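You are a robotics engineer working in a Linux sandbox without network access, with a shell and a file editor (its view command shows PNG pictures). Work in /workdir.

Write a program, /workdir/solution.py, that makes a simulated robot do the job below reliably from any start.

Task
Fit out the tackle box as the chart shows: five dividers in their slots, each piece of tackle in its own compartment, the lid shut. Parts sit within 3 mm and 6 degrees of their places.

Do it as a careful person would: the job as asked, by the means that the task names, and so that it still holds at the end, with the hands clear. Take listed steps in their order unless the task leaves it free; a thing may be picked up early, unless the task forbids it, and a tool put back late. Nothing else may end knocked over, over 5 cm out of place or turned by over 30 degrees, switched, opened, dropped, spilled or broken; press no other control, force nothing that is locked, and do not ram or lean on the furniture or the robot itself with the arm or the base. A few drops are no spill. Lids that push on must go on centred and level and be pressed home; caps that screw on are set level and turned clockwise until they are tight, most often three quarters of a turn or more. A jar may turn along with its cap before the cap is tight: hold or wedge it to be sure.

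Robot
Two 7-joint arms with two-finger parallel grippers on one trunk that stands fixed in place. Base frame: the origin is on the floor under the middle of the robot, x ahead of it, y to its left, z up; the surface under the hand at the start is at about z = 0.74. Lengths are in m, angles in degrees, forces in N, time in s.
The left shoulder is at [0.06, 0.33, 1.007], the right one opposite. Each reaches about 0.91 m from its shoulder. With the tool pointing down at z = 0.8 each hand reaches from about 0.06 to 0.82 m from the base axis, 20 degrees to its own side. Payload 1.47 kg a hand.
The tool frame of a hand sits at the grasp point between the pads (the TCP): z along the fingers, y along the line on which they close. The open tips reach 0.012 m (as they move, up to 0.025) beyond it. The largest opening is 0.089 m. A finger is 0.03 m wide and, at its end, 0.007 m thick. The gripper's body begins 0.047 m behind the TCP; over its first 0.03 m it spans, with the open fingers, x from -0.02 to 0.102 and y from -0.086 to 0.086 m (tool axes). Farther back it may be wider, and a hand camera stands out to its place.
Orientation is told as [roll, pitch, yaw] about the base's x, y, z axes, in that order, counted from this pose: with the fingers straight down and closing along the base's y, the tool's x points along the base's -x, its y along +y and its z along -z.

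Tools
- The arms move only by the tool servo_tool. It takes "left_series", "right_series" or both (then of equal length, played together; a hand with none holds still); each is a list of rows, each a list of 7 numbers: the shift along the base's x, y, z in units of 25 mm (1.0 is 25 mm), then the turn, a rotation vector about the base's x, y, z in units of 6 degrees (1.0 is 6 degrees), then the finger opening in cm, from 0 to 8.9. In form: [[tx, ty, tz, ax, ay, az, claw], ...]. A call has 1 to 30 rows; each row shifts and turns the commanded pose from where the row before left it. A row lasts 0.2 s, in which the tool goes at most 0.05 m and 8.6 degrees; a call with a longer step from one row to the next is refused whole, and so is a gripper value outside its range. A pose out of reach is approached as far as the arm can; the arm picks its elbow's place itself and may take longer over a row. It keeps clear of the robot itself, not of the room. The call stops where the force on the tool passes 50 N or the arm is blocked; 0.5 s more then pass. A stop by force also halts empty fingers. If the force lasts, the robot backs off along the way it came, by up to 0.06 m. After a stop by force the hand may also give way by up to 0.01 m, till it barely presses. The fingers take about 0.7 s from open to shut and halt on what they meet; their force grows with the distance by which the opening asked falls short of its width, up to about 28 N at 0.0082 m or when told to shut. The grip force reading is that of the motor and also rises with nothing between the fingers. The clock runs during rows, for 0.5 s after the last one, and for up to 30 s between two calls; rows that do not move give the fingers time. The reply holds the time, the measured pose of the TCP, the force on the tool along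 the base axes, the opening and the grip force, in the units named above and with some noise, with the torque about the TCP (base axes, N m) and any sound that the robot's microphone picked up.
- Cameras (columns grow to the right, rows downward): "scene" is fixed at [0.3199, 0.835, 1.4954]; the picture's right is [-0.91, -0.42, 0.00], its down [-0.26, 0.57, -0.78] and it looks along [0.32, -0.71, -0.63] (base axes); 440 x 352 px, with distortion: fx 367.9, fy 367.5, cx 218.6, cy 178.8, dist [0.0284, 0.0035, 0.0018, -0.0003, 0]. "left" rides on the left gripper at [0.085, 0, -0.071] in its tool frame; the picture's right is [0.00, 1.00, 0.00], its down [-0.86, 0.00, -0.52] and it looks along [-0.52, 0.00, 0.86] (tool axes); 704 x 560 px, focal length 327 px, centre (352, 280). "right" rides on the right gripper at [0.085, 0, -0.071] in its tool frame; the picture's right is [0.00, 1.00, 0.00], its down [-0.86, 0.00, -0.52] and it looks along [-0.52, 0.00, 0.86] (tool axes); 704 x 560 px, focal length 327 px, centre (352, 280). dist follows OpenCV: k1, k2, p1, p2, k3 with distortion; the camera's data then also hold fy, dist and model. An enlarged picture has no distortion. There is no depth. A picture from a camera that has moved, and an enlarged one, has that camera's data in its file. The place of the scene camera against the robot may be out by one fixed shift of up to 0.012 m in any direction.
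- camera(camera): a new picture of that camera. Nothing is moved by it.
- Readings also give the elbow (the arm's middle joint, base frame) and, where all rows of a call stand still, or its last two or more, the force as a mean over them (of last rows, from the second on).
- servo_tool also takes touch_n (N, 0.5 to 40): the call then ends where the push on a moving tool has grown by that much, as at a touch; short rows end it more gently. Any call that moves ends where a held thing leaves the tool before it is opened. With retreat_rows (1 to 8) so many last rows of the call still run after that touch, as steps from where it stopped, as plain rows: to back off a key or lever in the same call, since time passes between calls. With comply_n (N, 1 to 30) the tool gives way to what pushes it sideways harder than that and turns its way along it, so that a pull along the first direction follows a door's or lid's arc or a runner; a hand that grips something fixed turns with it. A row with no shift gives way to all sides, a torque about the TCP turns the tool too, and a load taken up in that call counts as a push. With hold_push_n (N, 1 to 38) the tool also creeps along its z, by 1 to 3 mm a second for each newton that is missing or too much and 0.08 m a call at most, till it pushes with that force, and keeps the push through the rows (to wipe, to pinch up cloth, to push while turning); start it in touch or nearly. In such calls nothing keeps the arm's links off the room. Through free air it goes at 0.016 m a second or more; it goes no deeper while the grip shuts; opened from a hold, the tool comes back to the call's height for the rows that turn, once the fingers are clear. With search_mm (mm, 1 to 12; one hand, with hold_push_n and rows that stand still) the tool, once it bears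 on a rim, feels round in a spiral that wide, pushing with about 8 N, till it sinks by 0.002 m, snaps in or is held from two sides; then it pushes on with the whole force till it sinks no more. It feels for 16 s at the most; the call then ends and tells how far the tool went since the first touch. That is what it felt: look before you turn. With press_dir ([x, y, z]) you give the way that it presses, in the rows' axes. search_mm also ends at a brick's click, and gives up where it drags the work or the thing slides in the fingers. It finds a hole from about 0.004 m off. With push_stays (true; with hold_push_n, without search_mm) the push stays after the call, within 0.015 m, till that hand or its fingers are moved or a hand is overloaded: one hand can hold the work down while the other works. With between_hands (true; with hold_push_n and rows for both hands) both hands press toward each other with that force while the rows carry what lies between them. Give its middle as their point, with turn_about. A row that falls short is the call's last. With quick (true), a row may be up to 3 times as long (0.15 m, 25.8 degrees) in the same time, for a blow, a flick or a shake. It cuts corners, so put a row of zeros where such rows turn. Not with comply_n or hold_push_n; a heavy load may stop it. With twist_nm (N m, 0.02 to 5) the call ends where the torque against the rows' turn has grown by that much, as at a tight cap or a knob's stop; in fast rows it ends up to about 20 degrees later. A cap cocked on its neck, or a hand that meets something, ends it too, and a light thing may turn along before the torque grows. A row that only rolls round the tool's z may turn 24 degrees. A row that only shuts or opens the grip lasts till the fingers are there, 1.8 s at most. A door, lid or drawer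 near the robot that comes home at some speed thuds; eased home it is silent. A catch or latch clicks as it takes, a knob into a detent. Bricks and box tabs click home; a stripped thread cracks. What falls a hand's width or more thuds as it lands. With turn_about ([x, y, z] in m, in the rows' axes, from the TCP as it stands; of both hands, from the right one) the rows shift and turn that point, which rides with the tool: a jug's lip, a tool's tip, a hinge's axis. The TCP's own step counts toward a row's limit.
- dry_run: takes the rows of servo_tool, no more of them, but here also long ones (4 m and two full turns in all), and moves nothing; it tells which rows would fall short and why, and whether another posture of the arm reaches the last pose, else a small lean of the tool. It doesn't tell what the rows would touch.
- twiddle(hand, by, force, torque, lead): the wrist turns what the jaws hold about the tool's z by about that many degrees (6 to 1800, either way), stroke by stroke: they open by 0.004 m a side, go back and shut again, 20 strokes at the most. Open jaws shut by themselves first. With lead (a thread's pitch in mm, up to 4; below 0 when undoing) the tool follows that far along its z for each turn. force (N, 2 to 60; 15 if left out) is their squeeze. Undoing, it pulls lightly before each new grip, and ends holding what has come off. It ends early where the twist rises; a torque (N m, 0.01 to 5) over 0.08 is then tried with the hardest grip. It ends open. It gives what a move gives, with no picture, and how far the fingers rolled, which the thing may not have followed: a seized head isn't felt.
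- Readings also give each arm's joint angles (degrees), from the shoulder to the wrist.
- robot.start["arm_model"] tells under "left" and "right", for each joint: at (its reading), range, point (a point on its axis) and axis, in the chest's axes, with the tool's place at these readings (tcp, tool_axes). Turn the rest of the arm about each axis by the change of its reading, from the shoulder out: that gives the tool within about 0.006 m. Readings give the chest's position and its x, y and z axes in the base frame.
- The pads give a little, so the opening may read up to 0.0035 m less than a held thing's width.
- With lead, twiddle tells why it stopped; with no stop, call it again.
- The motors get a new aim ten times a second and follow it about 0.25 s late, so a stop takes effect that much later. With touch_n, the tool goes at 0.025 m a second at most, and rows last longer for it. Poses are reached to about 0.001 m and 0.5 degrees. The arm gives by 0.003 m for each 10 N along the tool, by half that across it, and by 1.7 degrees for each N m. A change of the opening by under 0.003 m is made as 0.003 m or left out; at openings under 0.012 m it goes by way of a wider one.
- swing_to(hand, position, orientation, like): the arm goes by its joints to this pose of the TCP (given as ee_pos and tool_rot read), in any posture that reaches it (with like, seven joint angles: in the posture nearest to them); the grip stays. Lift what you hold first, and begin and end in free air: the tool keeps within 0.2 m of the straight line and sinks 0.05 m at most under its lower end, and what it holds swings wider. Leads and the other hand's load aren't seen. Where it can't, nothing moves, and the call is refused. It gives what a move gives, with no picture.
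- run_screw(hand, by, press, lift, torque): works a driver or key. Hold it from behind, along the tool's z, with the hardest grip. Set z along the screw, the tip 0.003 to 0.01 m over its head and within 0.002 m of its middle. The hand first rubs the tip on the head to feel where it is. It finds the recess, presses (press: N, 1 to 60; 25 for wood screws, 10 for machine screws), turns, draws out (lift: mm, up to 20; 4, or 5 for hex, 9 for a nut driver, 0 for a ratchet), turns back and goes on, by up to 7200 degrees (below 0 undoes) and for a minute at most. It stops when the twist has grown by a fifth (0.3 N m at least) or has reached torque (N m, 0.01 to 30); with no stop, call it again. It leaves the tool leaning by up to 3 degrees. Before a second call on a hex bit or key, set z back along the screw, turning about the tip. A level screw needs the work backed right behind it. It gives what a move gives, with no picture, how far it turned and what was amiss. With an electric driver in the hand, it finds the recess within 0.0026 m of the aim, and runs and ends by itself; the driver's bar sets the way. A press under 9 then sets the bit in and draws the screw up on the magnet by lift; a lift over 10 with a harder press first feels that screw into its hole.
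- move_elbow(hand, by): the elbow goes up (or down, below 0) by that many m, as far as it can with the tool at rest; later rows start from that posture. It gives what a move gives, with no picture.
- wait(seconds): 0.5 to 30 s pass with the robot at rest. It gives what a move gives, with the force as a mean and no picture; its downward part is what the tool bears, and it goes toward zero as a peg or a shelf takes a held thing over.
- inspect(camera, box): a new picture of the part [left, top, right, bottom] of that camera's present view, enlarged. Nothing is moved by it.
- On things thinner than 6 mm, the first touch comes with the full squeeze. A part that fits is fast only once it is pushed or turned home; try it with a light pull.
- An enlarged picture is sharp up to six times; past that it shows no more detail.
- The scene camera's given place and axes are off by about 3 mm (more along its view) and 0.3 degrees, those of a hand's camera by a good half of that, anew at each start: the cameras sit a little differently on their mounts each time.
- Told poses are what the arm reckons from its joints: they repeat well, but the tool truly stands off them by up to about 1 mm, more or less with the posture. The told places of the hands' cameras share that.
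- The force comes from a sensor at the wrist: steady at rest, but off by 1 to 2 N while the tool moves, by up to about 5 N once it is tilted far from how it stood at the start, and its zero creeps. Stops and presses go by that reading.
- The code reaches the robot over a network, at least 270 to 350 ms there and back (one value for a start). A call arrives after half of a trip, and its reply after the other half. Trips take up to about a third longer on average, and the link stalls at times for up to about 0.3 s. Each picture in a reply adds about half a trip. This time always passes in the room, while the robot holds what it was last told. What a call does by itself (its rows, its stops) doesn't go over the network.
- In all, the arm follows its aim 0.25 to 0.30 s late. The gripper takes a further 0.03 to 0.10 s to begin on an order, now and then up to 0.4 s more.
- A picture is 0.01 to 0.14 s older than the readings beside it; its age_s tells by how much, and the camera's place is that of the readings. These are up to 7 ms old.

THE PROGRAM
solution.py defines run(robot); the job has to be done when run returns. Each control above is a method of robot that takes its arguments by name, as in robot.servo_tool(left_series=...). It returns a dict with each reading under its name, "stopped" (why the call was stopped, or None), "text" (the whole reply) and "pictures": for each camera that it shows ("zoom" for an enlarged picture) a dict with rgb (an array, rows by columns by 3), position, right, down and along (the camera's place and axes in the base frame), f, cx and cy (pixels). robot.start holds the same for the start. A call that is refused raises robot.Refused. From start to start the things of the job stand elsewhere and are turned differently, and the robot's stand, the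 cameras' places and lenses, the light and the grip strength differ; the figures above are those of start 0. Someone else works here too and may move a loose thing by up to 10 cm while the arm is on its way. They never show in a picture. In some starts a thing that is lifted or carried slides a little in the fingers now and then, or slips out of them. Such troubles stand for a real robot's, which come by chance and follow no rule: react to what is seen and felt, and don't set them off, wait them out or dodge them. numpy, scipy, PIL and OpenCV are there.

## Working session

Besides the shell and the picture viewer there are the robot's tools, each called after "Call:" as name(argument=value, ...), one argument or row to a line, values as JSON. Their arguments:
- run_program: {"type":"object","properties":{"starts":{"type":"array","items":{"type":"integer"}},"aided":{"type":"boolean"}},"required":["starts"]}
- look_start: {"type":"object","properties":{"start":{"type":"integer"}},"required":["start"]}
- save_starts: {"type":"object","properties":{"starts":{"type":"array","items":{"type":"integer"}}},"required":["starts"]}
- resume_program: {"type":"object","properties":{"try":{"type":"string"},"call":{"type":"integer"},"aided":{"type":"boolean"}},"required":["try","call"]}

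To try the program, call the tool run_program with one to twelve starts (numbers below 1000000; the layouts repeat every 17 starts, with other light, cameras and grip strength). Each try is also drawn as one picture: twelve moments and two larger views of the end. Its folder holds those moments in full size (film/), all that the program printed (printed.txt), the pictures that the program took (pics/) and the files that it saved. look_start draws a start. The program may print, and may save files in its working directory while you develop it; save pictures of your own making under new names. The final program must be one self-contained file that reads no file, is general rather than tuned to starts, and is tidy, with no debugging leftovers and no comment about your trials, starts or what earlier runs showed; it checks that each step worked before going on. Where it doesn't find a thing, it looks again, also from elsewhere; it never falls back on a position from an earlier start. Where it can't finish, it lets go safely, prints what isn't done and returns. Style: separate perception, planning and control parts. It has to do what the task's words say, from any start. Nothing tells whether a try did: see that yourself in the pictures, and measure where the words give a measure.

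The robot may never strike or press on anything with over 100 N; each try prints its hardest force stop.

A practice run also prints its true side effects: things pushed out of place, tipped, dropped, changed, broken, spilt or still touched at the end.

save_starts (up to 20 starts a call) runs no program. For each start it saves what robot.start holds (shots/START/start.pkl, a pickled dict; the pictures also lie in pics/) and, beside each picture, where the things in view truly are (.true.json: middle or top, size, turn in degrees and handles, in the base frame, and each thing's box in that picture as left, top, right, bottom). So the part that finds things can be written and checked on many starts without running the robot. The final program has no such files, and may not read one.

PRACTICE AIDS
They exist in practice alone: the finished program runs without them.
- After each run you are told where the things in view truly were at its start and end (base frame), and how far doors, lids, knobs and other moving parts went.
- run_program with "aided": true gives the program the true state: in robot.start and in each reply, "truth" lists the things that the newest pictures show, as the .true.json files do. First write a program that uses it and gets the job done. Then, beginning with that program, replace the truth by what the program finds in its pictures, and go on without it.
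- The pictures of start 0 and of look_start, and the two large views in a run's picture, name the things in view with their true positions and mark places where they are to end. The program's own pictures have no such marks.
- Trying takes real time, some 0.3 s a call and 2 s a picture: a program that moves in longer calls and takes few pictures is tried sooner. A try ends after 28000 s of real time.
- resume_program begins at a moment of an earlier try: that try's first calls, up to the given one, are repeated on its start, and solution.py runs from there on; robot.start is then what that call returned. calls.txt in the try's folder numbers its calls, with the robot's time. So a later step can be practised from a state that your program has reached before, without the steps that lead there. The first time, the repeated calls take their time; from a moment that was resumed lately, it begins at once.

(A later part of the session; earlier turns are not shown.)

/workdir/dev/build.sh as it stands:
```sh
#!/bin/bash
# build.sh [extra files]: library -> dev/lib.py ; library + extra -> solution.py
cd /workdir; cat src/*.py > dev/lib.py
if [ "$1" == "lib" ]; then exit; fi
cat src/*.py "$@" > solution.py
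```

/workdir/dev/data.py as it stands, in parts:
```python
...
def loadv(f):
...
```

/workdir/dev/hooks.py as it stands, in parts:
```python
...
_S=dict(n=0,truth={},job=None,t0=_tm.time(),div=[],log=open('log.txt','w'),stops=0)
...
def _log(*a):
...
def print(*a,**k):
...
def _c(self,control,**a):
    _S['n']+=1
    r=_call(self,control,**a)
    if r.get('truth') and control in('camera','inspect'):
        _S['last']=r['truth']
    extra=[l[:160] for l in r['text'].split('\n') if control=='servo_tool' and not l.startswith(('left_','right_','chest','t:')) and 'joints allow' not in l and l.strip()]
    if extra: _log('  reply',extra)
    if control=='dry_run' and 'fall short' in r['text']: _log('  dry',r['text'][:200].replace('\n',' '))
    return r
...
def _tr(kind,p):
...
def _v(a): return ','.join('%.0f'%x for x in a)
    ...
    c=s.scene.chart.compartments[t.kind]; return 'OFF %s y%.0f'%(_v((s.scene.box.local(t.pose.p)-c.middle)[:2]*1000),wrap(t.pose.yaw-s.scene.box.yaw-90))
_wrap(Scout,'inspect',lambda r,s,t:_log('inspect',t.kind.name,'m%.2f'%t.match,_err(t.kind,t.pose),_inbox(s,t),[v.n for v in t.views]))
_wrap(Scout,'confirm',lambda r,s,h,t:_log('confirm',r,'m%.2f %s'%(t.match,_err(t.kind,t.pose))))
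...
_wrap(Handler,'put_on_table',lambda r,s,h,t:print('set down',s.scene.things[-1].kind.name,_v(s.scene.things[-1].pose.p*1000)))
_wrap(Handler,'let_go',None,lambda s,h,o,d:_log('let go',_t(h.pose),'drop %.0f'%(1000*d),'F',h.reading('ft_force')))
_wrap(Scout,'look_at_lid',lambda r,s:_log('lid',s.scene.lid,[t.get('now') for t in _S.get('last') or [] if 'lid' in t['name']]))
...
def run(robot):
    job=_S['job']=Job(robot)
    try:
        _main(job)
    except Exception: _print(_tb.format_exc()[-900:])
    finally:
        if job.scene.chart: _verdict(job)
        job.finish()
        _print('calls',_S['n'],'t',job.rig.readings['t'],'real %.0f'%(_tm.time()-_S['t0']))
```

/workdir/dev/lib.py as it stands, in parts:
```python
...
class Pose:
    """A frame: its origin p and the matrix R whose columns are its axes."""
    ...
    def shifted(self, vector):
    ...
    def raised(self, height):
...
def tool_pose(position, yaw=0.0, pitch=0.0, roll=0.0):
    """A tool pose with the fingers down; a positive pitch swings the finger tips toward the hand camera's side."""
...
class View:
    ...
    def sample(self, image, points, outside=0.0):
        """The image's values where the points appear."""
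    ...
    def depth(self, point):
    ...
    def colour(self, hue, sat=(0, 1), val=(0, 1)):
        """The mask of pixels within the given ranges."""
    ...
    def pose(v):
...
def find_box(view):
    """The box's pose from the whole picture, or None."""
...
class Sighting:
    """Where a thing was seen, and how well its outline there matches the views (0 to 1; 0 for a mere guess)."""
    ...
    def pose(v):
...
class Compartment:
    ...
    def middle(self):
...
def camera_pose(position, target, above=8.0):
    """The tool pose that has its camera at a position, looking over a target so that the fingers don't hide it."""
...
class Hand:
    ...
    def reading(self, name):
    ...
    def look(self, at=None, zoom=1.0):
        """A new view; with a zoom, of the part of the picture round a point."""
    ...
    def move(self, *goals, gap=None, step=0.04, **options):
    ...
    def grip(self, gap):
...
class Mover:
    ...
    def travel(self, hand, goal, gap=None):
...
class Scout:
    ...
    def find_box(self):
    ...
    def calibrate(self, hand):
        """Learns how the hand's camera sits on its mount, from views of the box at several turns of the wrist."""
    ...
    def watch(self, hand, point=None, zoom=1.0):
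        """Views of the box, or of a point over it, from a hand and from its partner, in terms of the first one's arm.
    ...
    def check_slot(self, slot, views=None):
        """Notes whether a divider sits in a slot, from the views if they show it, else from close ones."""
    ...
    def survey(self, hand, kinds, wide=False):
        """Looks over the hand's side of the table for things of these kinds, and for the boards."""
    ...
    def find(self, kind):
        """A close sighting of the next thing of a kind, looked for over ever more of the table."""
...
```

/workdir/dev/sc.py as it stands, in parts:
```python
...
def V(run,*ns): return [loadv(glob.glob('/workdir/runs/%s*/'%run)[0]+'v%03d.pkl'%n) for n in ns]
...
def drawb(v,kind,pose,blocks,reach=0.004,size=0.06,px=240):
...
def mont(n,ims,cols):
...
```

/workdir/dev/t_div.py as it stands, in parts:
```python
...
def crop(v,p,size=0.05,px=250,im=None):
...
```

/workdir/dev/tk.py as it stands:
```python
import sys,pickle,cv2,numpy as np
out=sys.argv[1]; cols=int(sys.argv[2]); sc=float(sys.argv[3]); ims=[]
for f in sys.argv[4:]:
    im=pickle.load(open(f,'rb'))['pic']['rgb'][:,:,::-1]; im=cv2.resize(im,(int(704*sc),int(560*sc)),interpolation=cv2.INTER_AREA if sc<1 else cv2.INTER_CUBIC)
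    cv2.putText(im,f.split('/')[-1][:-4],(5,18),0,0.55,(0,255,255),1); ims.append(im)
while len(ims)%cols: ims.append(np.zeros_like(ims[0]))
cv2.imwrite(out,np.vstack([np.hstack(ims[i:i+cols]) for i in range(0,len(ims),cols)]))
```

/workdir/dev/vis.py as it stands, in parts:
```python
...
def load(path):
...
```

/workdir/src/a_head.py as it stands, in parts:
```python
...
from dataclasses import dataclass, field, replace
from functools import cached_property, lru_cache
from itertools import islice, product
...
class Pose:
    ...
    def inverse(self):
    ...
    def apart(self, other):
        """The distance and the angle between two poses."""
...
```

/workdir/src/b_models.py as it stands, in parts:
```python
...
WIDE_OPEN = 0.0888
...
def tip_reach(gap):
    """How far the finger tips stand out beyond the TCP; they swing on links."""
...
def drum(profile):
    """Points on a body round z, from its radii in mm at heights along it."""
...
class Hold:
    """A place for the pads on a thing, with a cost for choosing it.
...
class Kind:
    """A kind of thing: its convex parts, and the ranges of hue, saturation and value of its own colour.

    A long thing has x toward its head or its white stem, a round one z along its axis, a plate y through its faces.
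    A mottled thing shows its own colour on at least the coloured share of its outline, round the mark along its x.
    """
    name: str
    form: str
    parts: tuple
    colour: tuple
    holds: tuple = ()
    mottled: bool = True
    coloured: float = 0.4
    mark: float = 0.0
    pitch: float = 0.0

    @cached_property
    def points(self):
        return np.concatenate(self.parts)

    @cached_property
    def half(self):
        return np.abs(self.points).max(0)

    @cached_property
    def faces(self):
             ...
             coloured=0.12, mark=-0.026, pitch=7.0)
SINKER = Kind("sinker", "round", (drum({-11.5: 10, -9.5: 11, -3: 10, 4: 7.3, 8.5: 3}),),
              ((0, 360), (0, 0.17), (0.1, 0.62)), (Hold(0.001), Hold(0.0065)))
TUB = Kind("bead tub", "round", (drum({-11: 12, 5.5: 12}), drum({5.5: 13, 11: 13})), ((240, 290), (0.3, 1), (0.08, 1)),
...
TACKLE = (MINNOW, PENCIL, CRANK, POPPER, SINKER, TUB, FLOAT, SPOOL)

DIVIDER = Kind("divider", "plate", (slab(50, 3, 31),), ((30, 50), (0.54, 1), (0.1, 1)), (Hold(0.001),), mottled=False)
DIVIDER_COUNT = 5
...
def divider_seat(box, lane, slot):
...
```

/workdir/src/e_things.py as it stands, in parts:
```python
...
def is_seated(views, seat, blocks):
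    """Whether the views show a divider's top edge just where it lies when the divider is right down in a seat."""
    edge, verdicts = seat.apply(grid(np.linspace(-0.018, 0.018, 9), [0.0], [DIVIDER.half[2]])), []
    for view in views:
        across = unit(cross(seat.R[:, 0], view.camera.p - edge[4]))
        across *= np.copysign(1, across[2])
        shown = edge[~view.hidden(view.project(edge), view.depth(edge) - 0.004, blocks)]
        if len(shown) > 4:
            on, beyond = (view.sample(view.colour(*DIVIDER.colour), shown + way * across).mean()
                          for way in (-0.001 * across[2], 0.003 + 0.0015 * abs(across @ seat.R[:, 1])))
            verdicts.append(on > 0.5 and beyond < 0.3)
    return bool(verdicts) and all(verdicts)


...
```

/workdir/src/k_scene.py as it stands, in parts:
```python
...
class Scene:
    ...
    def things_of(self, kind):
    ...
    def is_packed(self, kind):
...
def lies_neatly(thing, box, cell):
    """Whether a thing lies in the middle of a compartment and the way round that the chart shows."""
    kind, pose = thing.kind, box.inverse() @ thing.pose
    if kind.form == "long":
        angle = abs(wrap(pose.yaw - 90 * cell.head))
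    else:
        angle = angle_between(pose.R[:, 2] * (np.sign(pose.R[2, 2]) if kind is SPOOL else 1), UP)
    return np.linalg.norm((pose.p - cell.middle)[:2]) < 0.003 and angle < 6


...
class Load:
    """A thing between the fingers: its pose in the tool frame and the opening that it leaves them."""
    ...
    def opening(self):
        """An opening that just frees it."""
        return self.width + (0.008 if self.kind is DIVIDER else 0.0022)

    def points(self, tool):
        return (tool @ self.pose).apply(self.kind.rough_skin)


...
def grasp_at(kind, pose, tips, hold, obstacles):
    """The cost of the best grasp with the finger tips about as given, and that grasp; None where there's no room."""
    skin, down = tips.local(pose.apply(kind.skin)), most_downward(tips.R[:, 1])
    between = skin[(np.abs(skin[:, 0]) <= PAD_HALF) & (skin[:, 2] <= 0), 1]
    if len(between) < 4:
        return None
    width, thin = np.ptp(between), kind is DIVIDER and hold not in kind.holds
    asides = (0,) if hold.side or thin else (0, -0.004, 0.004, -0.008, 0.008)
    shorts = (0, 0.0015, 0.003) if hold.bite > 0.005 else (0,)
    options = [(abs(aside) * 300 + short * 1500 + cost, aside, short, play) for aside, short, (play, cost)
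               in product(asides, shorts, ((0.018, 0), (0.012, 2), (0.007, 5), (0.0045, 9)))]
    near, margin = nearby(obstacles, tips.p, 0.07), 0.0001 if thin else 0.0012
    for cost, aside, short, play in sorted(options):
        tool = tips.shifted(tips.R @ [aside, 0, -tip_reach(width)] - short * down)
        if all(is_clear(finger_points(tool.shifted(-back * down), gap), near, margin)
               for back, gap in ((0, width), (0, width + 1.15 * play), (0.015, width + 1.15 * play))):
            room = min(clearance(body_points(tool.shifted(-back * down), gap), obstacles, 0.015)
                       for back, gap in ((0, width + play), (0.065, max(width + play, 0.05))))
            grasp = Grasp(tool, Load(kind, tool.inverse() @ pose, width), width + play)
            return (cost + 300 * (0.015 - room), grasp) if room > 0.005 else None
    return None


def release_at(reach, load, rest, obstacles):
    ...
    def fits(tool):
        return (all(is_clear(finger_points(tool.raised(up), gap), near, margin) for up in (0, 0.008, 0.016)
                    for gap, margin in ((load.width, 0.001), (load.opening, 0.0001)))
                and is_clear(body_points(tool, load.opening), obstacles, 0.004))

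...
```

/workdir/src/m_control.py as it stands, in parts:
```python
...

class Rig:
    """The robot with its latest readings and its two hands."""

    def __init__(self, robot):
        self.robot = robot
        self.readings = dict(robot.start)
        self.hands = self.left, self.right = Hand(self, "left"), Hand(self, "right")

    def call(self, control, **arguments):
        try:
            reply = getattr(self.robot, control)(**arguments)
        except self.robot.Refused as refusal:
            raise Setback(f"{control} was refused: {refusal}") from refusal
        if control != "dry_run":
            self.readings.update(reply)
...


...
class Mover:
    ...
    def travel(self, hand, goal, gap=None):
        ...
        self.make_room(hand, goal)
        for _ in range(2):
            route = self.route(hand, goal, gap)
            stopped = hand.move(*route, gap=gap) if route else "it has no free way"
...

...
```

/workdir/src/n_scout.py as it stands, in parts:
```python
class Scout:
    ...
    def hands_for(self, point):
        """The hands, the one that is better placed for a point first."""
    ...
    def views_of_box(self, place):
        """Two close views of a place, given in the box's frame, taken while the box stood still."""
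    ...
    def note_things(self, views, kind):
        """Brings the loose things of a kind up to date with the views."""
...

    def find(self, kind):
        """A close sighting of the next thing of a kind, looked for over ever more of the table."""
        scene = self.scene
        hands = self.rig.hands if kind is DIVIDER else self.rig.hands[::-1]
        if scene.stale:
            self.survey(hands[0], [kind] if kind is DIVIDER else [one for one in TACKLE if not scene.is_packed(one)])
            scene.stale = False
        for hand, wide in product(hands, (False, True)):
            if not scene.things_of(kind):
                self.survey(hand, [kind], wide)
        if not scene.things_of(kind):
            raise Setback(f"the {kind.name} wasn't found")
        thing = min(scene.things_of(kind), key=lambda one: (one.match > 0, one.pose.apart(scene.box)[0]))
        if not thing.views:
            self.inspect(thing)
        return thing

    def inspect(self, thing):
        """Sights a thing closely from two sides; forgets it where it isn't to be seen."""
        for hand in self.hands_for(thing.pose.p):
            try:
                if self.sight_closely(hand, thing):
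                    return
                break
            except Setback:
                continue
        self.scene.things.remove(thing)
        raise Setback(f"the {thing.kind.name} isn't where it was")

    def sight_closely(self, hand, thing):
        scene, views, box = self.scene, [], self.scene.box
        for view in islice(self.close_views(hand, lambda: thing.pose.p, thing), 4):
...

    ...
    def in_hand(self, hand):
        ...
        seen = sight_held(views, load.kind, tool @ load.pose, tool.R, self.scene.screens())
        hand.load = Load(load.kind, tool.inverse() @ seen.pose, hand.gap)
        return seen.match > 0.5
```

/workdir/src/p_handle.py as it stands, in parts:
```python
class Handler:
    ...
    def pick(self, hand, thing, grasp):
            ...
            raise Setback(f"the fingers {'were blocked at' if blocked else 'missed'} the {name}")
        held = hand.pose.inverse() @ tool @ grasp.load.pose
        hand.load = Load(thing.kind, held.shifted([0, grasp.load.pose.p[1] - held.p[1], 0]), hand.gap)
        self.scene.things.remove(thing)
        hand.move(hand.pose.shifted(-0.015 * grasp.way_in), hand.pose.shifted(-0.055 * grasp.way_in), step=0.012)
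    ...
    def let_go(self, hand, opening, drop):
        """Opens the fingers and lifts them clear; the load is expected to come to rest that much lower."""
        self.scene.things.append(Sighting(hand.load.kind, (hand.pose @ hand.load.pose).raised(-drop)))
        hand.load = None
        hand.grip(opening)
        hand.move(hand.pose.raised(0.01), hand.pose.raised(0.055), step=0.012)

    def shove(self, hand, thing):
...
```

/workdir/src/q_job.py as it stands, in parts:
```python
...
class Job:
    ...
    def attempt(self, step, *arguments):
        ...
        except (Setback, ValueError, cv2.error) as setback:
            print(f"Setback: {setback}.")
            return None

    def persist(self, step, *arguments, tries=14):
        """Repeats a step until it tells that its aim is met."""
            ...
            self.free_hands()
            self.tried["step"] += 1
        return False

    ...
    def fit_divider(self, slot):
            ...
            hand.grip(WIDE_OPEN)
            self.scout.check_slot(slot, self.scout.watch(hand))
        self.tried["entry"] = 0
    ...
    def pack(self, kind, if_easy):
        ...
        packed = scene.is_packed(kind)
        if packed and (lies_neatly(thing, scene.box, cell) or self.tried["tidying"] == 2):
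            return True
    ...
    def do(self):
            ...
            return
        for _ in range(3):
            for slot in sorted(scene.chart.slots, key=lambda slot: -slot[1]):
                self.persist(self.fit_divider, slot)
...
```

View /workdir/dev/a.png

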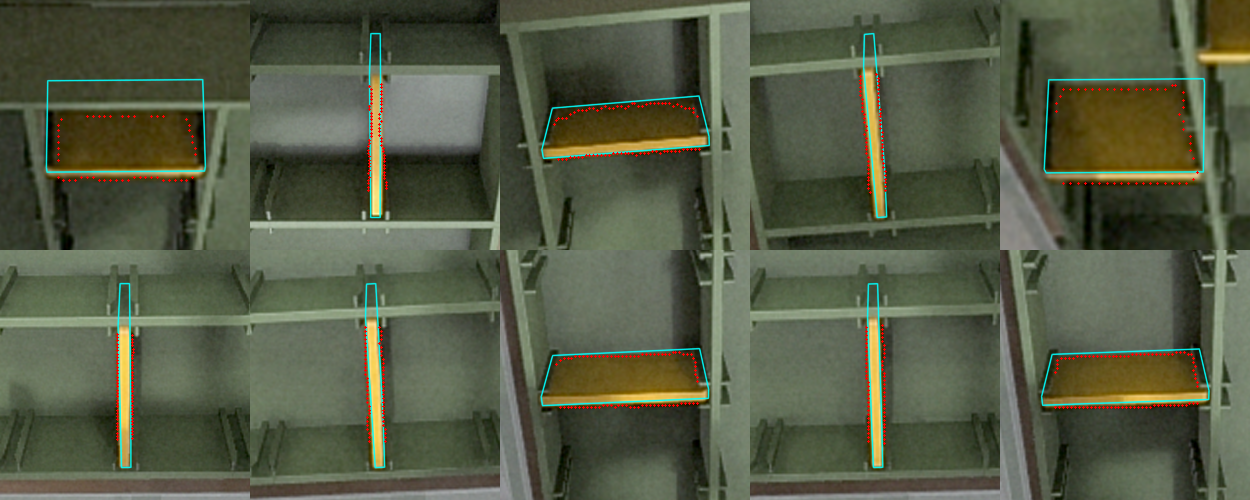

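```bash
cd /workdir && python - <<'E'
p='src/e_things.py'; s=open(p).read()
s=s.replace('''            on, beyond = (view.sample(view.colour(*DIVIDER.colour), shown + way * across).mean()
                          for way in (-0.001 * across[2], 0.003 + 0.0015 * abs(across @ seat.R[:, 1])))
''','''            margin = 0.003 + DIVIDER.half[1] * abs(across @ seat.R[:, 1]) + 2 * view.depth(edge[4]) / view.focal
            on, beyond = (view.sample(view.colour(*DIVIDER.colour), shown + way * across).mean()
                          for way in (-0.001 * across[2], margin))
''')
open(p,'w').write(s)
p='src/q_job.py'; s=open(p).read()
s=s.replace("self.scout.check_slot(slot, self.scout.watch(hand))","self.scout.check_slot(slot, self.scout.watch(hand, divider_seat(self.scene.box, *slot).p, 3.0))")
open(p,'w').write(s)
E
dev/build.sh lib; python dev/t1.py; grep -n "sinker" runs/013_start2/log.txt | head -12; python - <<'E'
import json,glob
for s in range(17):
    for f in glob.glob(f'/workdir/shots/{s}/**/*scene*.true.json',recursive=True):
        d=json.load(open(f)); d=d if isinstance(d,list) else d.get('things',d)
        for t in d:
            if 'sinker' in t['name']: print(s,{k:v for k,v in t.items() if k not in('box',)})
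E
```

```text
(64, 65) z .XXXXXXX........ y ....XXXX..... ['.XXXXXXX........', 'XXXXXXXXXXXXXXXX']
(69, 73) z XXXXXXXXXXXXX... y ...XXXXXX.... ['XXXXXXXXXXXXX...', 'XXXXXXXXXXXXXXXX']
(152, 153) z XXXXXXXX........ y ....XXXXX.... ['XXXXXXXX........', 'XXXXXXXXXXXXXXXX']
(156, 159) z XXXXXXXXXXXX.... y ....XXXXX.... ['XXXXXXXXXXXXXXXX', 'XXXXXXXXXXXX....']
(187, 190) z XXXXXXXXXXX..... y ....XXXXX.... ['XXXXXXXXXXXXXXXX', 'XXXXXXXXXXX.....']
96:[399 713s] inspect sinker m0.74 err 2,3,1 yaw 0 tilt 0/0  [396, 399]
97:[400 713s] choose sinker 1s right 535,-352,788 y-75 l0 open 36/17.8 -> 517,-81,779 y92 l0 drop 0 shift 0
100:[409 735s] PRINT Setback: the sinker can't be put down as it sits in the fingers.
102:[410 741s] PRINT Setback: the sinker slipped out.
103:[422 760s] PRINT Setback: the sinker isn't where it was.
106:[459 845s] PRINT Setback: the sinker isn't where it was.
112:[518 982s] PRINT Setback: the sinker wasn't found.
117:[566 1109s] PRINT Setback: the sinker wasn't found.
147:[713 1451s] PRINT Setback: the sinker isn't where it was.
151:[760 1562s] PRINT Setback: the sinker isn't where it was.
157:[831 1733s] inspect sinker m0.55 err 241,15,761 yaw 0 tilt 87/0 OFF -3,104 y27 [828, 831]
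158:[831 1733s] choose sinker 4s None
0 {'name': 'bell sinker', 'centre': [0.633, -0.355, 0.763], 'size': [0.023, 0.023, 0.023], 'yaw': -90.0, 'tilt': 0, 'foot_top_z': [0.752, 0.775]}
1 {'name': 'bell sinker', 'centre': [0.583, -0.405, 0.763], 'size': [0.023, 0.023, 0.023], 'yaw': -90.0, 'tilt': 0, 'foot_top_z': [0.752, 0.775]}
2 {'name': 'bell sinker', 'centre': [0.533, -0.355, 0.763], 'size': [0.023, 0.023, 0.023], 'yaw': -90.0, 'tilt': 0, 'foot_top_z': [0.752, 0.775]}
3 {'name': 'bell sinker', 'centre': [0.533, -0.305, 0.763], 'size': [0.023, 0.023, 0.023], 'yaw': -90.0, 'tilt': 0, 'foot_top_z': [0.752, 0.775]}
4 {'name': 'bell sinker', 'centre': [0.533, -0.305, 0.763], 'size': [0.023, 0.023, 0.023], 'yaw': -90.0, 'tilt': 0, 'foot_top_z': [0.752, 0.775]}
5 {'name': 'bell sinker', 'centre': [0.483, -0.305, 0.763], 'size': [0.023, 0.023, 0.023], 'yaw': -90.0, 'tilt': 0, 'foot_top_z': [0.752, 0.775]}
6 {'name': 'bell sinker', 'centre': [0.633, -0.405, 0.763], 'size': [0.023, 0.023, 0.023], 'yaw': -90.0, 'tilt': 0, 'foot_top_z': [0.752, 0.775]}
7 {'name': 'bell sinker', 'centre': [0.533, -0.455, 0.763], 'size': [0.023, 0.023, 0.023], 'yaw': -90.0, 'tilt': 0, 'foot_top_z': [0.752, 0.775]}
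8 {'name': 'bell sinker', 'centre': [0.633, -0.405, 0.763], 'size': [0.023, 0.023, 0.023], 'yaw': -90.0, 'tilt': 0, 'foot_top_z': [0.752, 0.775]}
9 {'name': 'bell sinker', 'centre': [0.65, -0.46, 0.763], 'size': [0.023, 0.023, 0.023], 'yaw': -97.0, 'tilt': 0, 'foot_top_z': [0.752, 0.775]}
10 {'name': 'bell sinker', 'centre': [0.483, -0.355, 0.763], 'size': [0.023, 0.023, 0.023], 'yaw': -90.0, 'tilt': 0, 'foot_top_z': [0.752, 0.775]}
11 {'name': 'bell sinker', 'centre': [0.644, -0.358, 0.763], 'size': [0.023, 0.023, 0.023], 'yaw': -96.0, 'tilt': 0, 'foot_top_z': [0.752, 0.775]}
12 {'name': 'bell sinker', 'centre': [0.583, -0.355, 0.763], 'size': [0.023, 0.023, 0.023], 'yaw': -90.0, 'tilt': 0, 'foot_top_z': [0.752, 0.775]}
13 {'name': 'bell sinker', 'centre': [0.632, -0.281, 0.763], 'size': [0.023, 0.023, 0.023], 'yaw': -89.0, 'tilt': 0, 'foot_top_z': [0.752, 0.775]}
14 {'name': 'bell sinker', 'centre': [0.533, -0.355, 0.763], 'size': [0.023, 0.023, 0.023], 'yaw': -90.0, 'tilt': 0, 'foot_top_z': [0.752, 0.775]}
15 {'name': 'bell sinker', 'centre': [0.633, -0.405, 0.763], 'size': [0.023, 0.023, 0.023], 'yaw': -90.0, 'tilt': 0, 'foot_top_z': [0.752, 0.775]}
16 {'name': 'bell sinker', 'centre': [0.583, -0.355, 0.763], 'size': [0.023, 0.023, 0.023], 'yaw': -90.0, 'tilt': 0, 'foot_top_z': [0.752, 0.775]}
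```

```bash
cd /workdir && cat > dev/x1.py <<'E'
def _main(job):
    sc,h=job.scene,job.rig.right
    job.scout.find_box(); job.scout.calibrate(h); job.scout.survey(h,[SINKER])
    th=job.scout.find(SINKER); t=_tr(SINKER,th.pose.p); c=th.pose.p.copy(); print('at',_v(c*1000),t['centre'])
    job.mover.travel(job.rig.left,camera_pose(c+[0.0,0.3,0.07],c) if False else camera_pose(c+[-0.12,0.24,0.13],c),WIDE_OPEN)
    yaw=-60
    job.mover.travel(h,tool_pose(c+[0,0,0.08],yaw),0.04)
    for bite in (-0.0095,-0.007,-0.004,0.0,0.004,0.008):
        tool=tool_pose(c+[0,0,tip_reach(0.022)-bite],yaw)
        h.move(tool,step=0.005,touch_n=6); h.grip(0.0); g=h.gap
        print('bite',bite,'gap',g,'F',h.reading('ft_force'))
        job.rig.left.look(c,5.0)
        h.grip(0.04)
    tool=tool_pose(c+[0,0,tip_reach(0.022)+0.005],yaw)
    h.move(tool,step=0.005,touch_n=6); h.grip(0.0); print('gap',h.gap)
    h.move(tool.raised(0.03),step=0.012); print('lifted',h.gap,h.reading('ft_force')); job.rig.left.look(c+[0,0,0.03],5.0)
    h.move(tool.raised(0.03).shifted([0.1,0,0]),tool.raised(0.03).shifted([-0.1,0,0]),tool.raised(0.03)); print('moved',h.gap); job.rig.left.look(c+[0,0,0.03],5.0)
    h.move(tool.raised(0.008),step=0.005,touch_n=6); h.grip(0.025); h.move(tool.raised(0.05)); job.rig.left.look(c,5.0)
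    print(_tr(SINKER,c))
E
dev/build.sh dev/hooks.py dev/x1.py
```

```text
(no output)
```

Call:
run_program(
  starts=[2],
  aided=true,
)

```text
start 2: the program ran to its end; ended at 119 s after 66 calls; force stops 0; side effects: none; picture: runs/014_start2/film.png
truly, at the start (base frame, m): tackle box middle [0.518, 0.013, 0.758], turned -85.0 degrees; yellow divider middle [0.523, 0.347, 0.767], turned -101.0 degrees; yellow divider middle [0.515, 0.308, 0.767], turned -101.0 degrees; yellow divider middle [0.508, 0.269, 0.767], turned -101.0 degrees; yellow divider middle [0.5, 0.23, 0.767], turned -101.0 degrees; yellow divider middle [0.492, 0.19, 0.767], turned -101.0 degrees; green minnow lure middle [0.434, -0.44, 0.748], turned 11.0 degrees; pink pencil lure middle [0.49, -0.235, 0.76], turned -90.0 degrees; orange crank lure middle [0.48, -0.354, 0.76], turned -90.0 degrees; red popper lure middle [0.379, -0.087, 0.748], turned -86.0 degrees; bell sinker middle [0.533, -0.355, 0.763], turned -90.0 degrees; purple bead tub middle [0.43, -0.183, 0.763], turned -149.0 degrees; white float middle [0.671, -0.182, 0.748], turned 26.0 degrees; blue leader spool middle [0.598, -0.442, 0.748], turned -54.0 degrees; tackle box lid middle [0.652, 0.025, 0.847], turned to 125.0 degrees (shut 0.0, open 125.0); divider board middle [0.508, 0.269, 0.75], turned -101.0 degrees
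truly, at the end (base frame, m): tackle box middle [0.518, 0.013, 0.758], turned -85.0 degrees; yellow divider middle [0.523, 0.347, 0.767], turned -101.0 degrees; yellow divider middle [0.515, 0.308, 0.767], turned -101.0 degrees; yellow divider middle [0.508, 0.269, 0.767], turned -101.0 degrees; yellow divider middle [0.5, 0.23, 0.767], turned -101.0 degrees; yellow divider middle [0.492, 0.19, 0.767], turned -101.0 degrees; green minnow lure middle [0.434, -0.44, 0.748], turned 11.0 degrees; pink pencil lure middle [0.49, -0.235, 0.76], turned -90.0 degrees; orange crank lure middle [0.48, -0.354, 0.76], turned -90.0 degrees; red popper lure middle [0.379, -0.087, 0.748], turned -86.0 degrees; bell sinker middle [0.534, -0.356, 0.763], turned -87.0 degrees; purple bead tub middle [0.43, -0.183, 0.763], turned -149.0 degrees; white float middle [0.671, -0.182, 0.748], turned 26.0 degrees; blue leader spool middle [0.598, -0.442, 0.748], turned -54.0 degrees; tackle board middle [0.515, -0.285, 0.75], turned -90.0 degrees; divider board middle [0.508, 0.269, 0.75], turned -101.0 degrees
truly, parts that move: tackle box lid turns from 0 (shut) to 125 (open) degrees: 125 at the start, 125 to 125 on the way, 125 at the end
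[26] at 533,-356,764 [0.533, -0.355, 0.763]
[33] bite -0.0095 gap 0.0 F [-0.2, 0.1, 3.2]
[37] bite -0.007 gap 0.0 F [1.8, -0.1, 4.9]
[41] bite -0.004 gap 0.0 F [-0.1, -0.2, 3.8]
[45] bite 0.0 gap 0.0204 F [-0.1, -0.1, 1.4]
[49] bite 0.004 gap 0.0221 F [0.1, 0.0, -0.1]
[53] bite 0.008 gap 0.0223 F [-0.3, -0.3, 0.2]
[57] gap 0.0156
[58] lifted 0.0 [-0.2, -0.1, -0.2]
[60] moved 0.0
[65] {'name': 'bell sinker', 'centre': [0.534, -0.356, 0.763], 'size': [0.023, 0.023, 0.023], 'yaw': -87.0, 'tilt': 0, 'foot_top_z': [0.752, 0.775]}
[66] Not done: the dividers; the tackle; the lid.
calls 66 t 118.8 real 51
```

```bash
cd /workdir && ls runs/014_start2/v0[3-6]*.pkl | tr '\n' ' '; python dev/tk.py dev/a.png 5 0.42 $(ls runs/014_start2/v0[3-6]*.pkl)
```

```text
runs/014_start2/v034.pkl runs/014_start2/v038.pkl runs/014_start2/v042.pkl runs/014_start2/v046.pkl runs/014_start2/v050.pkl runs/014_start2/v054.pkl runs/014_start2/v059.pkl runs/014_start2/v061.pkl runs/014_start2/v065.pkl 
```

View /workdir/dev/a.png

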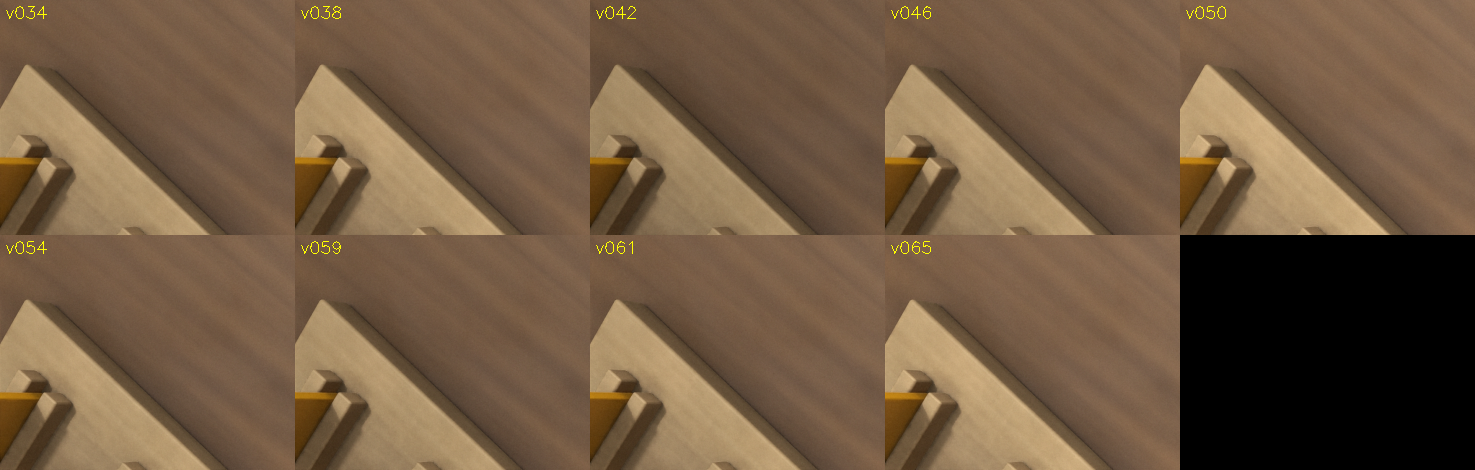

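```bash
cd /workdir && ls runs/014_start2/v02*.pkl | tr '\n' ' '; cat > dev/t4.py <<'E'
from sc import *
ims=[]
vs=V('013',396,399,402)+[loadv(f) for f in sorted(glob.glob('runs/014_start2/v02*.pkl'))[-2:]]
p=Pose(np.array([0.533,-0.355,0.7635]))
for v in vs: ims.append(drawb(v,SINKER,p,[],0.004,0.022,280))
for v in vs: ims.append(crop(v,p.p,0.022,280,(np.clip(v.rgb,0,1)**.6*255).astype(np.uint8)))
mont('dev/a.png',ims,5)
E
python dev/t4.py; grep -n -A3 "^40[3-9]\|^410" runs/013_start2/calls.txt | cut -c1-220 | head -24
```

```text
runs/014_start2/v020.pkl runs/014_start2/v023.pkl runs/014_start2/v026.pkl 403:403 721.7 s servo_tool
404:404 723.9 s servo_tool
405:405 726.0 s servo_tool
406:406 727.2 s servo_tool
407:407 729.3 s servo_tool
408:408 735.4 s servo_tool
409:409 735.8 s camera
410:410 741.1 s servo_tool
411-411 741.4 s dry_run
412-412 742.7 s servo_tool
413-413 743.0 s camera
```

View /workdir/dev/a.png

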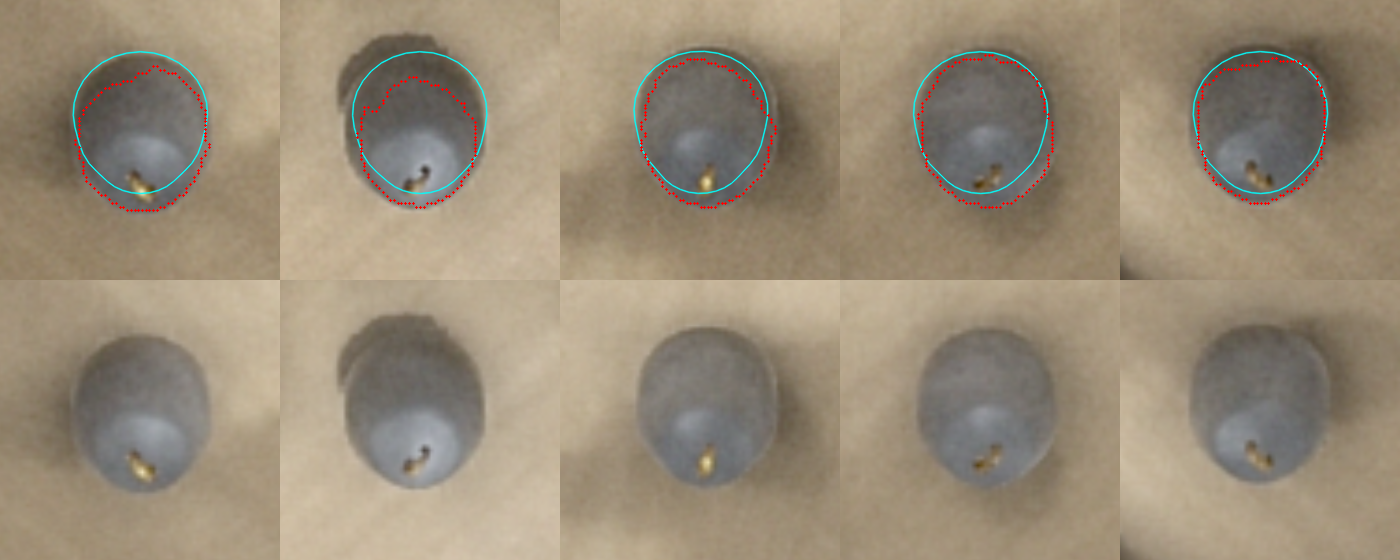

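```bash
cd /workdir && python - <<'E'
p='src/b_models.py'; s=open(p).read()
s=s.replace('''(drum({-11.5: 10, -9.5: 11, -3: 10, 4: 7.3, 8.5: 3}),),
              ((0, 360), (0, 0.17), (0.1, 0.62)), (Hold(0.001), Hold(0.0065)))''','''(drum({-11.5: 9, -3: 11.3, 1: 10.4, 6: 8, 11: 3.5}),),
              ((0, 360), (0, 0.17), (0.1, 0.62)), (Hold(0.0055),))''')
open(p,'w').write(s)
E
cat > dev/x1.py <<'E'
def _main(job):
    sc,h=job.scene,job.rig.right
    job.scout.find_box(); job.scout.calibrate(h); job.scout.survey(h,[SINKER])
    th=job.scout.find(SINKER); t=_tr(SINKER,th.pose.p); c=th.pose.p.copy(); print('at',_v(c*1000),t['centre'],'m%.2f'%th.match)
    yaw=-60; _S['keep']=False
    job.mover.travel(h,tool_pose(c+[0,0,0.08],yaw),0.04)
    tool=tool_pose(c+[0,0,tip_reach(0.022)-0.0055],yaw)
    h.move(tool,step=0.005,touch_n=6)
    for ask in (0.0228,0.0232,0.0236,0.0244):
        h.grip(0.0); g=h.gap; h.grip(ask); a=h.gap,h.reading('grip_force'); h.grip(ask); print('held',g,'ask',ask,'->',a,h.gap)
    for drop,yaw in ((0.018,-60),(0.018,-90),(0.018,-30),(0.02,-60),(0.02,-90),(0.016,-30),(0.016,-60)):
        h.grip(0.04); tool=tool_pose(c+[0,0,tip_reach(0.022)-0.0055],yaw); h.move(tool.raised(0.02),tool,step=0.008,touch_n=6); h.grip(0.0); g=h.gap
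        h.move(tool.raised(0.03),tool.raised(drop),step=0.012); h.grip(g+0.0022); o=h.gap; h.move(tool.raised(0.07),step=0.012); h.look()
        t=_tr(SINKER,c); print('drop',drop,'gap',g,o,'moved',_v((np.array(t['centre'])-c)*1000),'tilt',t['tilt'])
        if t['tilt']>20: break
        c[:2]=t['centre'][:2]
E
dev/build.sh dev/hooks.py dev/x1.py
```

```text
(no output)
```

Call:
run_program(
  starts=[2],
  aided=true,
)

```text
start 2: the program ran to its end; ended at 175 s after 92 calls; force stops 0; side effects: none; picture: runs/015_start2/film.png
truly, at the start (base frame, m): tackle box middle [0.518, 0.013, 0.758], turned -85.0 degrees; yellow divider middle [0.523, 0.347, 0.767], turned -101.0 degrees; yellow divider middle [0.515, 0.308, 0.767], turned -101.0 degrees; yellow divider middle [0.508, 0.269, 0.767], turned -101.0 degrees; yellow divider middle [0.5, 0.23, 0.767], turned -101.0 degrees; yellow divider middle [0.492, 0.19, 0.767], turned -101.0 degrees; green minnow lure middle [0.434, -0.44, 0.748], turned 11.0 degrees; pink pencil lure middle [0.49, -0.235, 0.76], turned -90.0 degrees; orange crank lure middle [0.48, -0.354, 0.76], turned -90.0 degrees; red popper lure middle [0.379, -0.087, 0.748], turned -86.0 degrees; bell sinker middle [0.533, -0.355, 0.763], turned -90.0 degrees; purple bead tub middle [0.43, -0.183, 0.763], turned -149.0 degrees; white float middle [0.671, -0.182, 0.748], turned 26.0 degrees; blue leader spool middle [0.598, -0.442, 0.748], turned -54.0 degrees; tackle box lid middle [0.652, 0.025, 0.847], turned to 125.0 degrees (shut 0.0, open 125.0); divider board middle [0.508, 0.269, 0.75], turned -101.0 degrees
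truly, at the end (base frame, m): tackle box middle [0.518, 0.013, 0.758], turned -85.0 degrees; yellow divider middle [0.523, 0.347, 0.767], turned -101.0 degrees; yellow divider middle [0.515, 0.308, 0.767], turned -101.0 degrees; yellow divider middle [0.508, 0.269, 0.767], turned -101.0 degrees; yellow divider middle [0.5, 0.23, 0.767], turned -101.0 degrees; yellow divider middle [0.492, 0.19, 0.767], turned -101.0 degrees; green minnow lure middle [0.434, -0.44, 0.748], turned 11.0 degrees; pink pencil lure middle [0.49, -0.235, 0.76], turned -90.0 degrees; orange crank lure middle [0.48, -0.354, 0.76], turned -90.0 degrees; red popper lure middle [0.379, -0.087, 0.748], turned -86.0 degrees; bell sinker middle [0.541, -0.363, 0.763], turned -61.0 degrees; purple bead tub middle [0.43, -0.183, 0.763], turned -149.0 degrees; white float middle [0.671, -0.182, 0.748], turned 26.0 degrees; blue leader spool middle [0.598, -0.442, 0.748], turned -54.0 degrees; tackle board middle [0.515, -0.285, 0.75], turned -90.0 degrees; divider board middle [0.508, 0.269, 0.75], turned -101.0 degrees
truly, parts that move: tackle box lid turns from 0 (shut) to 125 (open) degrees: 125 at the start, 125 to 125 on the way, 125 at the end
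[27] at 534,-354,764 [0.533, -0.355, 0.763] m0.88
[33] held 0.0223 ask 0.0228 -> (0.0223, 0.1) 0.0223
[36] held 0.0223 ask 0.0232 -> (0.0232, 0.0) 0.0232
[39] held 0.0223 ask 0.0236 -> (0.0232, 0.1) 0.0232
[42] held 0.0223 ask 0.0244 -> (0.0244, 0.1) 0.0244
[49] drop 0.018 gap 0.0223 0.0244 moved 0,-1,-1 tilt 0
[56] drop 0.018 gap 0.0223 0.0244 moved 0,-1,-1 tilt 0
[63] drop 0.018 gap 0.0223 0.0244 moved -2,1,-1 tilt 0
[70] drop 0.02 gap 0.0223 0.0244 moved -3,-8,-1 tilt 0
[77] drop 0.02 gap 0.0223 0.024 moved 11,1,-1 tilt 0
[84] drop 0.016 gap 0.0223 0.024 moved 1,0,-1 tilt 0
[91] drop 0.016 gap 0.0223 0.024 moved 0,-1,-1 tilt 0
[92] Not done: the dividers; the tackle; the lid.
calls 92 t 175.2 real 65
```

```bash
cd /workdir && python - <<'E'
def sub(p,a,b,n=1):
    s=open(p).read(); assert s.count(a)>=1,(p,a); open(p,'w').write(s.replace(a,b))
p='src/b_models.py'
sub(p,'''(drum({-11.5: 9, -3: 11.3, 1: 10.4, 6: 8, 11: 3.5}),),
              ((0, 360), (0, 0.17), (0.1, 0.62)), (Hold(0.0055),))''','''(drum({-11.5: 9, -3: 11.15, 1: 10.4, 6: 8, 11: 3.5}),),
              ((0, 360), (0, 0.17), (0.1, 0.62)), (Hold(0.007), Hold(0.0055, cost=1)), play=0.0008)''')
sub(p,'''    pitch: float = 0.0

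    @cached''','''    pitch: float = 0.0
    play: float = 0.0022

    @cached''')
sub(p,'''round the mark along its x.
''','''round the mark along its x.
    It lies at the pitch, and comes free when the fingers open by the play.
''')
sub(p,'''((30, 50), (0.54, 1), (0.1, 1)), (Hold(0.001),), mottled=False)''','''((30, 50), (0.54, 1), (0.1, 1)), (Hold(0.001),), mottled=False,
               play=0.008)''')
p='src/k_scene.py'
sub(p,"return self.width + (0.008 if self.kind is DIVIDER else 0.0022)","return self.width + self.kind.play")
sub(p,"for gap, margin in ((load.width, 0.001), (load.opening, 0.0001)))","for gap, margin in ((load.width, min(load.kind.play / 2, 0.001)), (load.opening, 0.0)))")
sub(p,'''    """Whether a thing lies in the middle of a compartment and the way round that the chart shows."""''','''    """Whether a thing lies, as far as a sighting can tell, in the middle of a compartment as the chart shows it."""''')
sub(p,"< 0.003 and angle < 6","< 0.0045 and angle < 7")
sub(p,"shorts = (0, 0.0015, 0.003) if hold.bite > 0.005 else (0,)","shorts = (0, 0.0015, 0.003) if hold.bite > 0.005 and kind is not SINKER else (0,)")
p='src/p_handle.py'
sub(p,'''        self.scene.things.append(Sighting(hand.load.kind, (hand.pose @ hand.load.pose).raised(-drop)))
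        hand.load = None
        hand.grip(opening)
        hand.move(hand.pose.raised(0.01), hand.pose.raised(0.055), step=0.012)
''','''        kind = hand.load.kind
        self.scene.things.append(Sighting(kind, (hand.pose @ hand.load.pose).raised(-drop)))
        hand.load = None
        hand.grip(opening)
        clear = hand.pose.raised(0.055)
        if kind is SINKER:  # The fingers fill the lane; beside the sinker's narrow top they can draw back from the walls.
            hand.move(hand.pose.raised(0.011), step=0.005)
            opening -= 0.003
        hand.move(hand.pose.raised(0.01), clear, gap=opening, step=0.012)
''')
p='src/m_control.py'
sub(p,'''class Rig:''','''class Lost(Setback):
    """A thing that was looked for everywhere."""


class Rig:''')
p='src/n_scout.py'
s=open(p).read(); a=s.index('    def find(self, kind)'); b=s.index('    def sight_closely')
s=s[:a]+'''    def find(self, kind):
        """A close sighting of the next thing of a kind, looked for over ever more of the table and in the box."""
        scene = self.scene
        hands = self.rig.hands if kind is DIVIDER else self.rig.hands[::-1]
        if scene.stale:
            self.survey(hands[0], [kind] if kind is DIVIDER else [one for one in TACKLE if not scene.is_packed(one)])
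            scene.stale = False
        searches = [partial(self.survey, hand, [kind], wide) for wide in (False, True) for hand in hands]
        searches.insert(1, lambda: self.note_things(self.views_of_box([0, 0, 0.02]), kind))
        while searches or scene.things_of(kind):
            thing = min(scene.things_of(kind), key=lambda one: (one.match > 0, one.pose.apart(scene.box)[0]),
                        default=None)
            if thing is None:
                searches.pop(0)()
            elif thing.views or self.inspect(thing):
                return thing
        raise Lost(f"the {kind.name} wasn't found")

    def inspect(self, thing):
        """Sights a thing closely from two sides, and tells whether it did; else forgets the thing."""
        for hand in self.hands_for(thing.pose.p):
            try:
                if self.sight_closely(hand, thing):
                    return True
                break
            except Setback:
                continue
        self.scene.things.remove(thing)
        return False

'''+s[b:]
s=s.replace('''        hand.load = Load(load.kind, tool.inverse() @ seen.pose, hand.gap)
''','''        held = tool.inverse() @ seen.pose
        hand.load = Load(load.kind, held, hand.gap) if load.kind is DIVIDER else load.slid(held, hand.gap)
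''')
open(p,'w').write(s)
sub('src/a_head.py',"cached_property, lru_cache","cached_property, lru_cache, partial")
sub('src/k_scene.py','''    def points(self, tool):
''','''    def slid(self, pose, width):
        """The load at another pose between the fingers, which keep it in their middle."""
        return Load(self.kind, pose.shifted([0, self.pose.p[1] - pose.p[1], 0]), width)

    def points(self, tool):
''')
sub('src/p_handle.py','''        held = hand.pose.inverse() @ tool @ grasp.load.pose
        hand.load = Load(thing.kind, held.shifted([0, grasp.load.pose.p[1] - held.p[1], 0]), hand.gap)
''','''        hand.load = grasp.load.slid(hand.pose.inverse() @ tool @ grasp.load.pose, hand.gap)
''')
p='src/q_job.py'
sub(p,'''            print(f"Setback: {setback}.")
''','''            print(f"Setback: {setback}.")
            self.tried["search"] += isinstance(setback, Lost)
''')
sub(p,'''            self.tried["step"] += 1
''','''            if self.tried["search"]:
                break
''')
sub(p,"for _ in range(3):\n            for slot","for _ in range(2):\n            for slot")
sub(p,"or self.tried[\"tidying\"] == 2)","or self.tried[\"tidying\"])")
p='dev/hooks.py'
sub(p,"    _S['n']+=1\n","    _S['n']+=1\n    if _S['n']==_S.get('limit',1150): raise KeyboardInterrupt\n")
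sub(p,"    except Exception: _print","    except (Exception,KeyboardInterrupt): _print")
sub(p,"_log('inspect',t.kind.name,","_log('inspect',r,t.kind.name,")
sub(p,"_log('  reply',extra)","_log('  reply',str(extra)[:130])")
E
cat > dev/x1.py <<'E'
def _main(job):
    sc=job.scene; job.persist(job.get_ready,tries=3)
    job.persist(job.fit_divider,(1,5))
    job.persist(job.pack,SINKER,False,tries=4)
    job.persist(job.shut,tries=3)
E
dev/build.sh dev/hooks.py dev/x1.py; cat dev/t_plan.py | head -60
```

```text
import sys,time; sys.path.insert(0,'dev')
from t_fit import *
from truth import truth
CELLS={MINNOW:(2,0,3),PENCIL:(2,3,6),CRANK:(1,0,2),POPPER:(1,2,5),SINKER:(1,5,6),TUB:(0,0,1),FLOAT:(0,1,4),SPOOL:(0,4,6)}
SL=[(0,1),(0,4),(1,2),(1,5),(2,3)]
def scene_of(s):
    T=truth(s); g=lambda n:[t for t in T if n in t['name']]
    b=[t for t in T if t['name']=='tackle box'][0]; sc=Scene(level_pose(*b['centre'][:2],RIM_Z,b['yaw']+90))
    for t in g('tackle board'): sc.board=level_pose(*t['centre'][:2],.746,t['yaw']+90)
    for t in g('divider board'): sc.rack=level_pose(*t['centre'][:2],.746,t['yaw']+90)
    for n,k in K.items():
        for t in g(n)[:1]:
            p=level_pose(*t['centre'],t['yaw']+180)
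            if k.form=='round': p=p@Pose(R=turn([t['tilt'],0,0]))
            if k is FLOAT: p=p@Pose(R=turn([0,7,0]))
            sc.things.append(Sighting(k,p,1))
    if sc.rack: sc.things+=[Sighting(DIVIDER,p,1) for p in rack_places(sc.rack)]
    sc.chart=Chart(SL,{k:Compartment(*c) for k,c in CELLS.items()},Block(Pose(np.array([3.,0,0])),np.ones(3)*.1))
    ax=[np.arange(l,h,PLAN_CELL) for l,h in WORK_AREA.T]; pl=np.ones((len(ax[0]),len(ax[1]))); pl[ax[0]<sc.box.p[0]-.19]=0
    sc.bare={'x':ndimage.distance_transform_edt(np.pad(pl,1))[1:-1,1:-1]*PLAN_CELL}
    return sc
def d(c,g,r):
    l=lambda t:'%d/%d'%(lean_and_yaw(t.R)[1],angle_between(t.R[:,2],-UP))
    return 'c%.0f %s>%s w%.0f d%.0f s%.0f'%(c,l(g.tool),l(r.tool),1000*g.load.width,1000*r.drop,1000*np.linalg.norm(r.shift))
def reaches(s):
    st=pickle.load(open(f'shots/{s}/start.pkl','rb')); return {x:Reach.of(st,x) for x in ('left','right')}
if __name__=='__main__':
  for s in map(int,sys.argv[1:]):
    R=reaches(s); sc=scene_of(s); out=[]; t0=time.time()
    for th,sl in zip(sc.things_of(DIVIDER),SL):
        p=next(plan_transfers(R['left'],th,slot_rests(sc.box,*sl),sc.obstacles(th)),None); out.append('%.0f'%p[0] if p else 'NONE')
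    sc.seated=set(SL); out=['div '+','.join(out)]
    for th in sc.things:
        if th.kind is DIVIDER: continue
        t1=time.time()
        p=next(plan_transfers(R['right'],th,compartment_rests(sc.box,Compartment(*CELLS[th.kind]),th.kind),sc.obstacles(th)),None)
        o=((d(p[0],*p[1]) if p[0]>18 or s==2 else '%.0f'%p[0]) if p else 'NONE')
        if not p:
            p=next(plan_transfers(R['right'],th,table_rests(sc,th.kind,th.pose,th),sc.obstacles(th)),None); o+=' relay '+(d(p[0],*p[1]) if p else 'NONE')
        out.append(th.kind.name[:3]+' '+o+(' (%.0fs)'%(time.time()-t1) if time.time()-t1>4 else ''))
    print(s,'%.0fs'%(time.time()-t0),' | '.join(out),flush=True)
```

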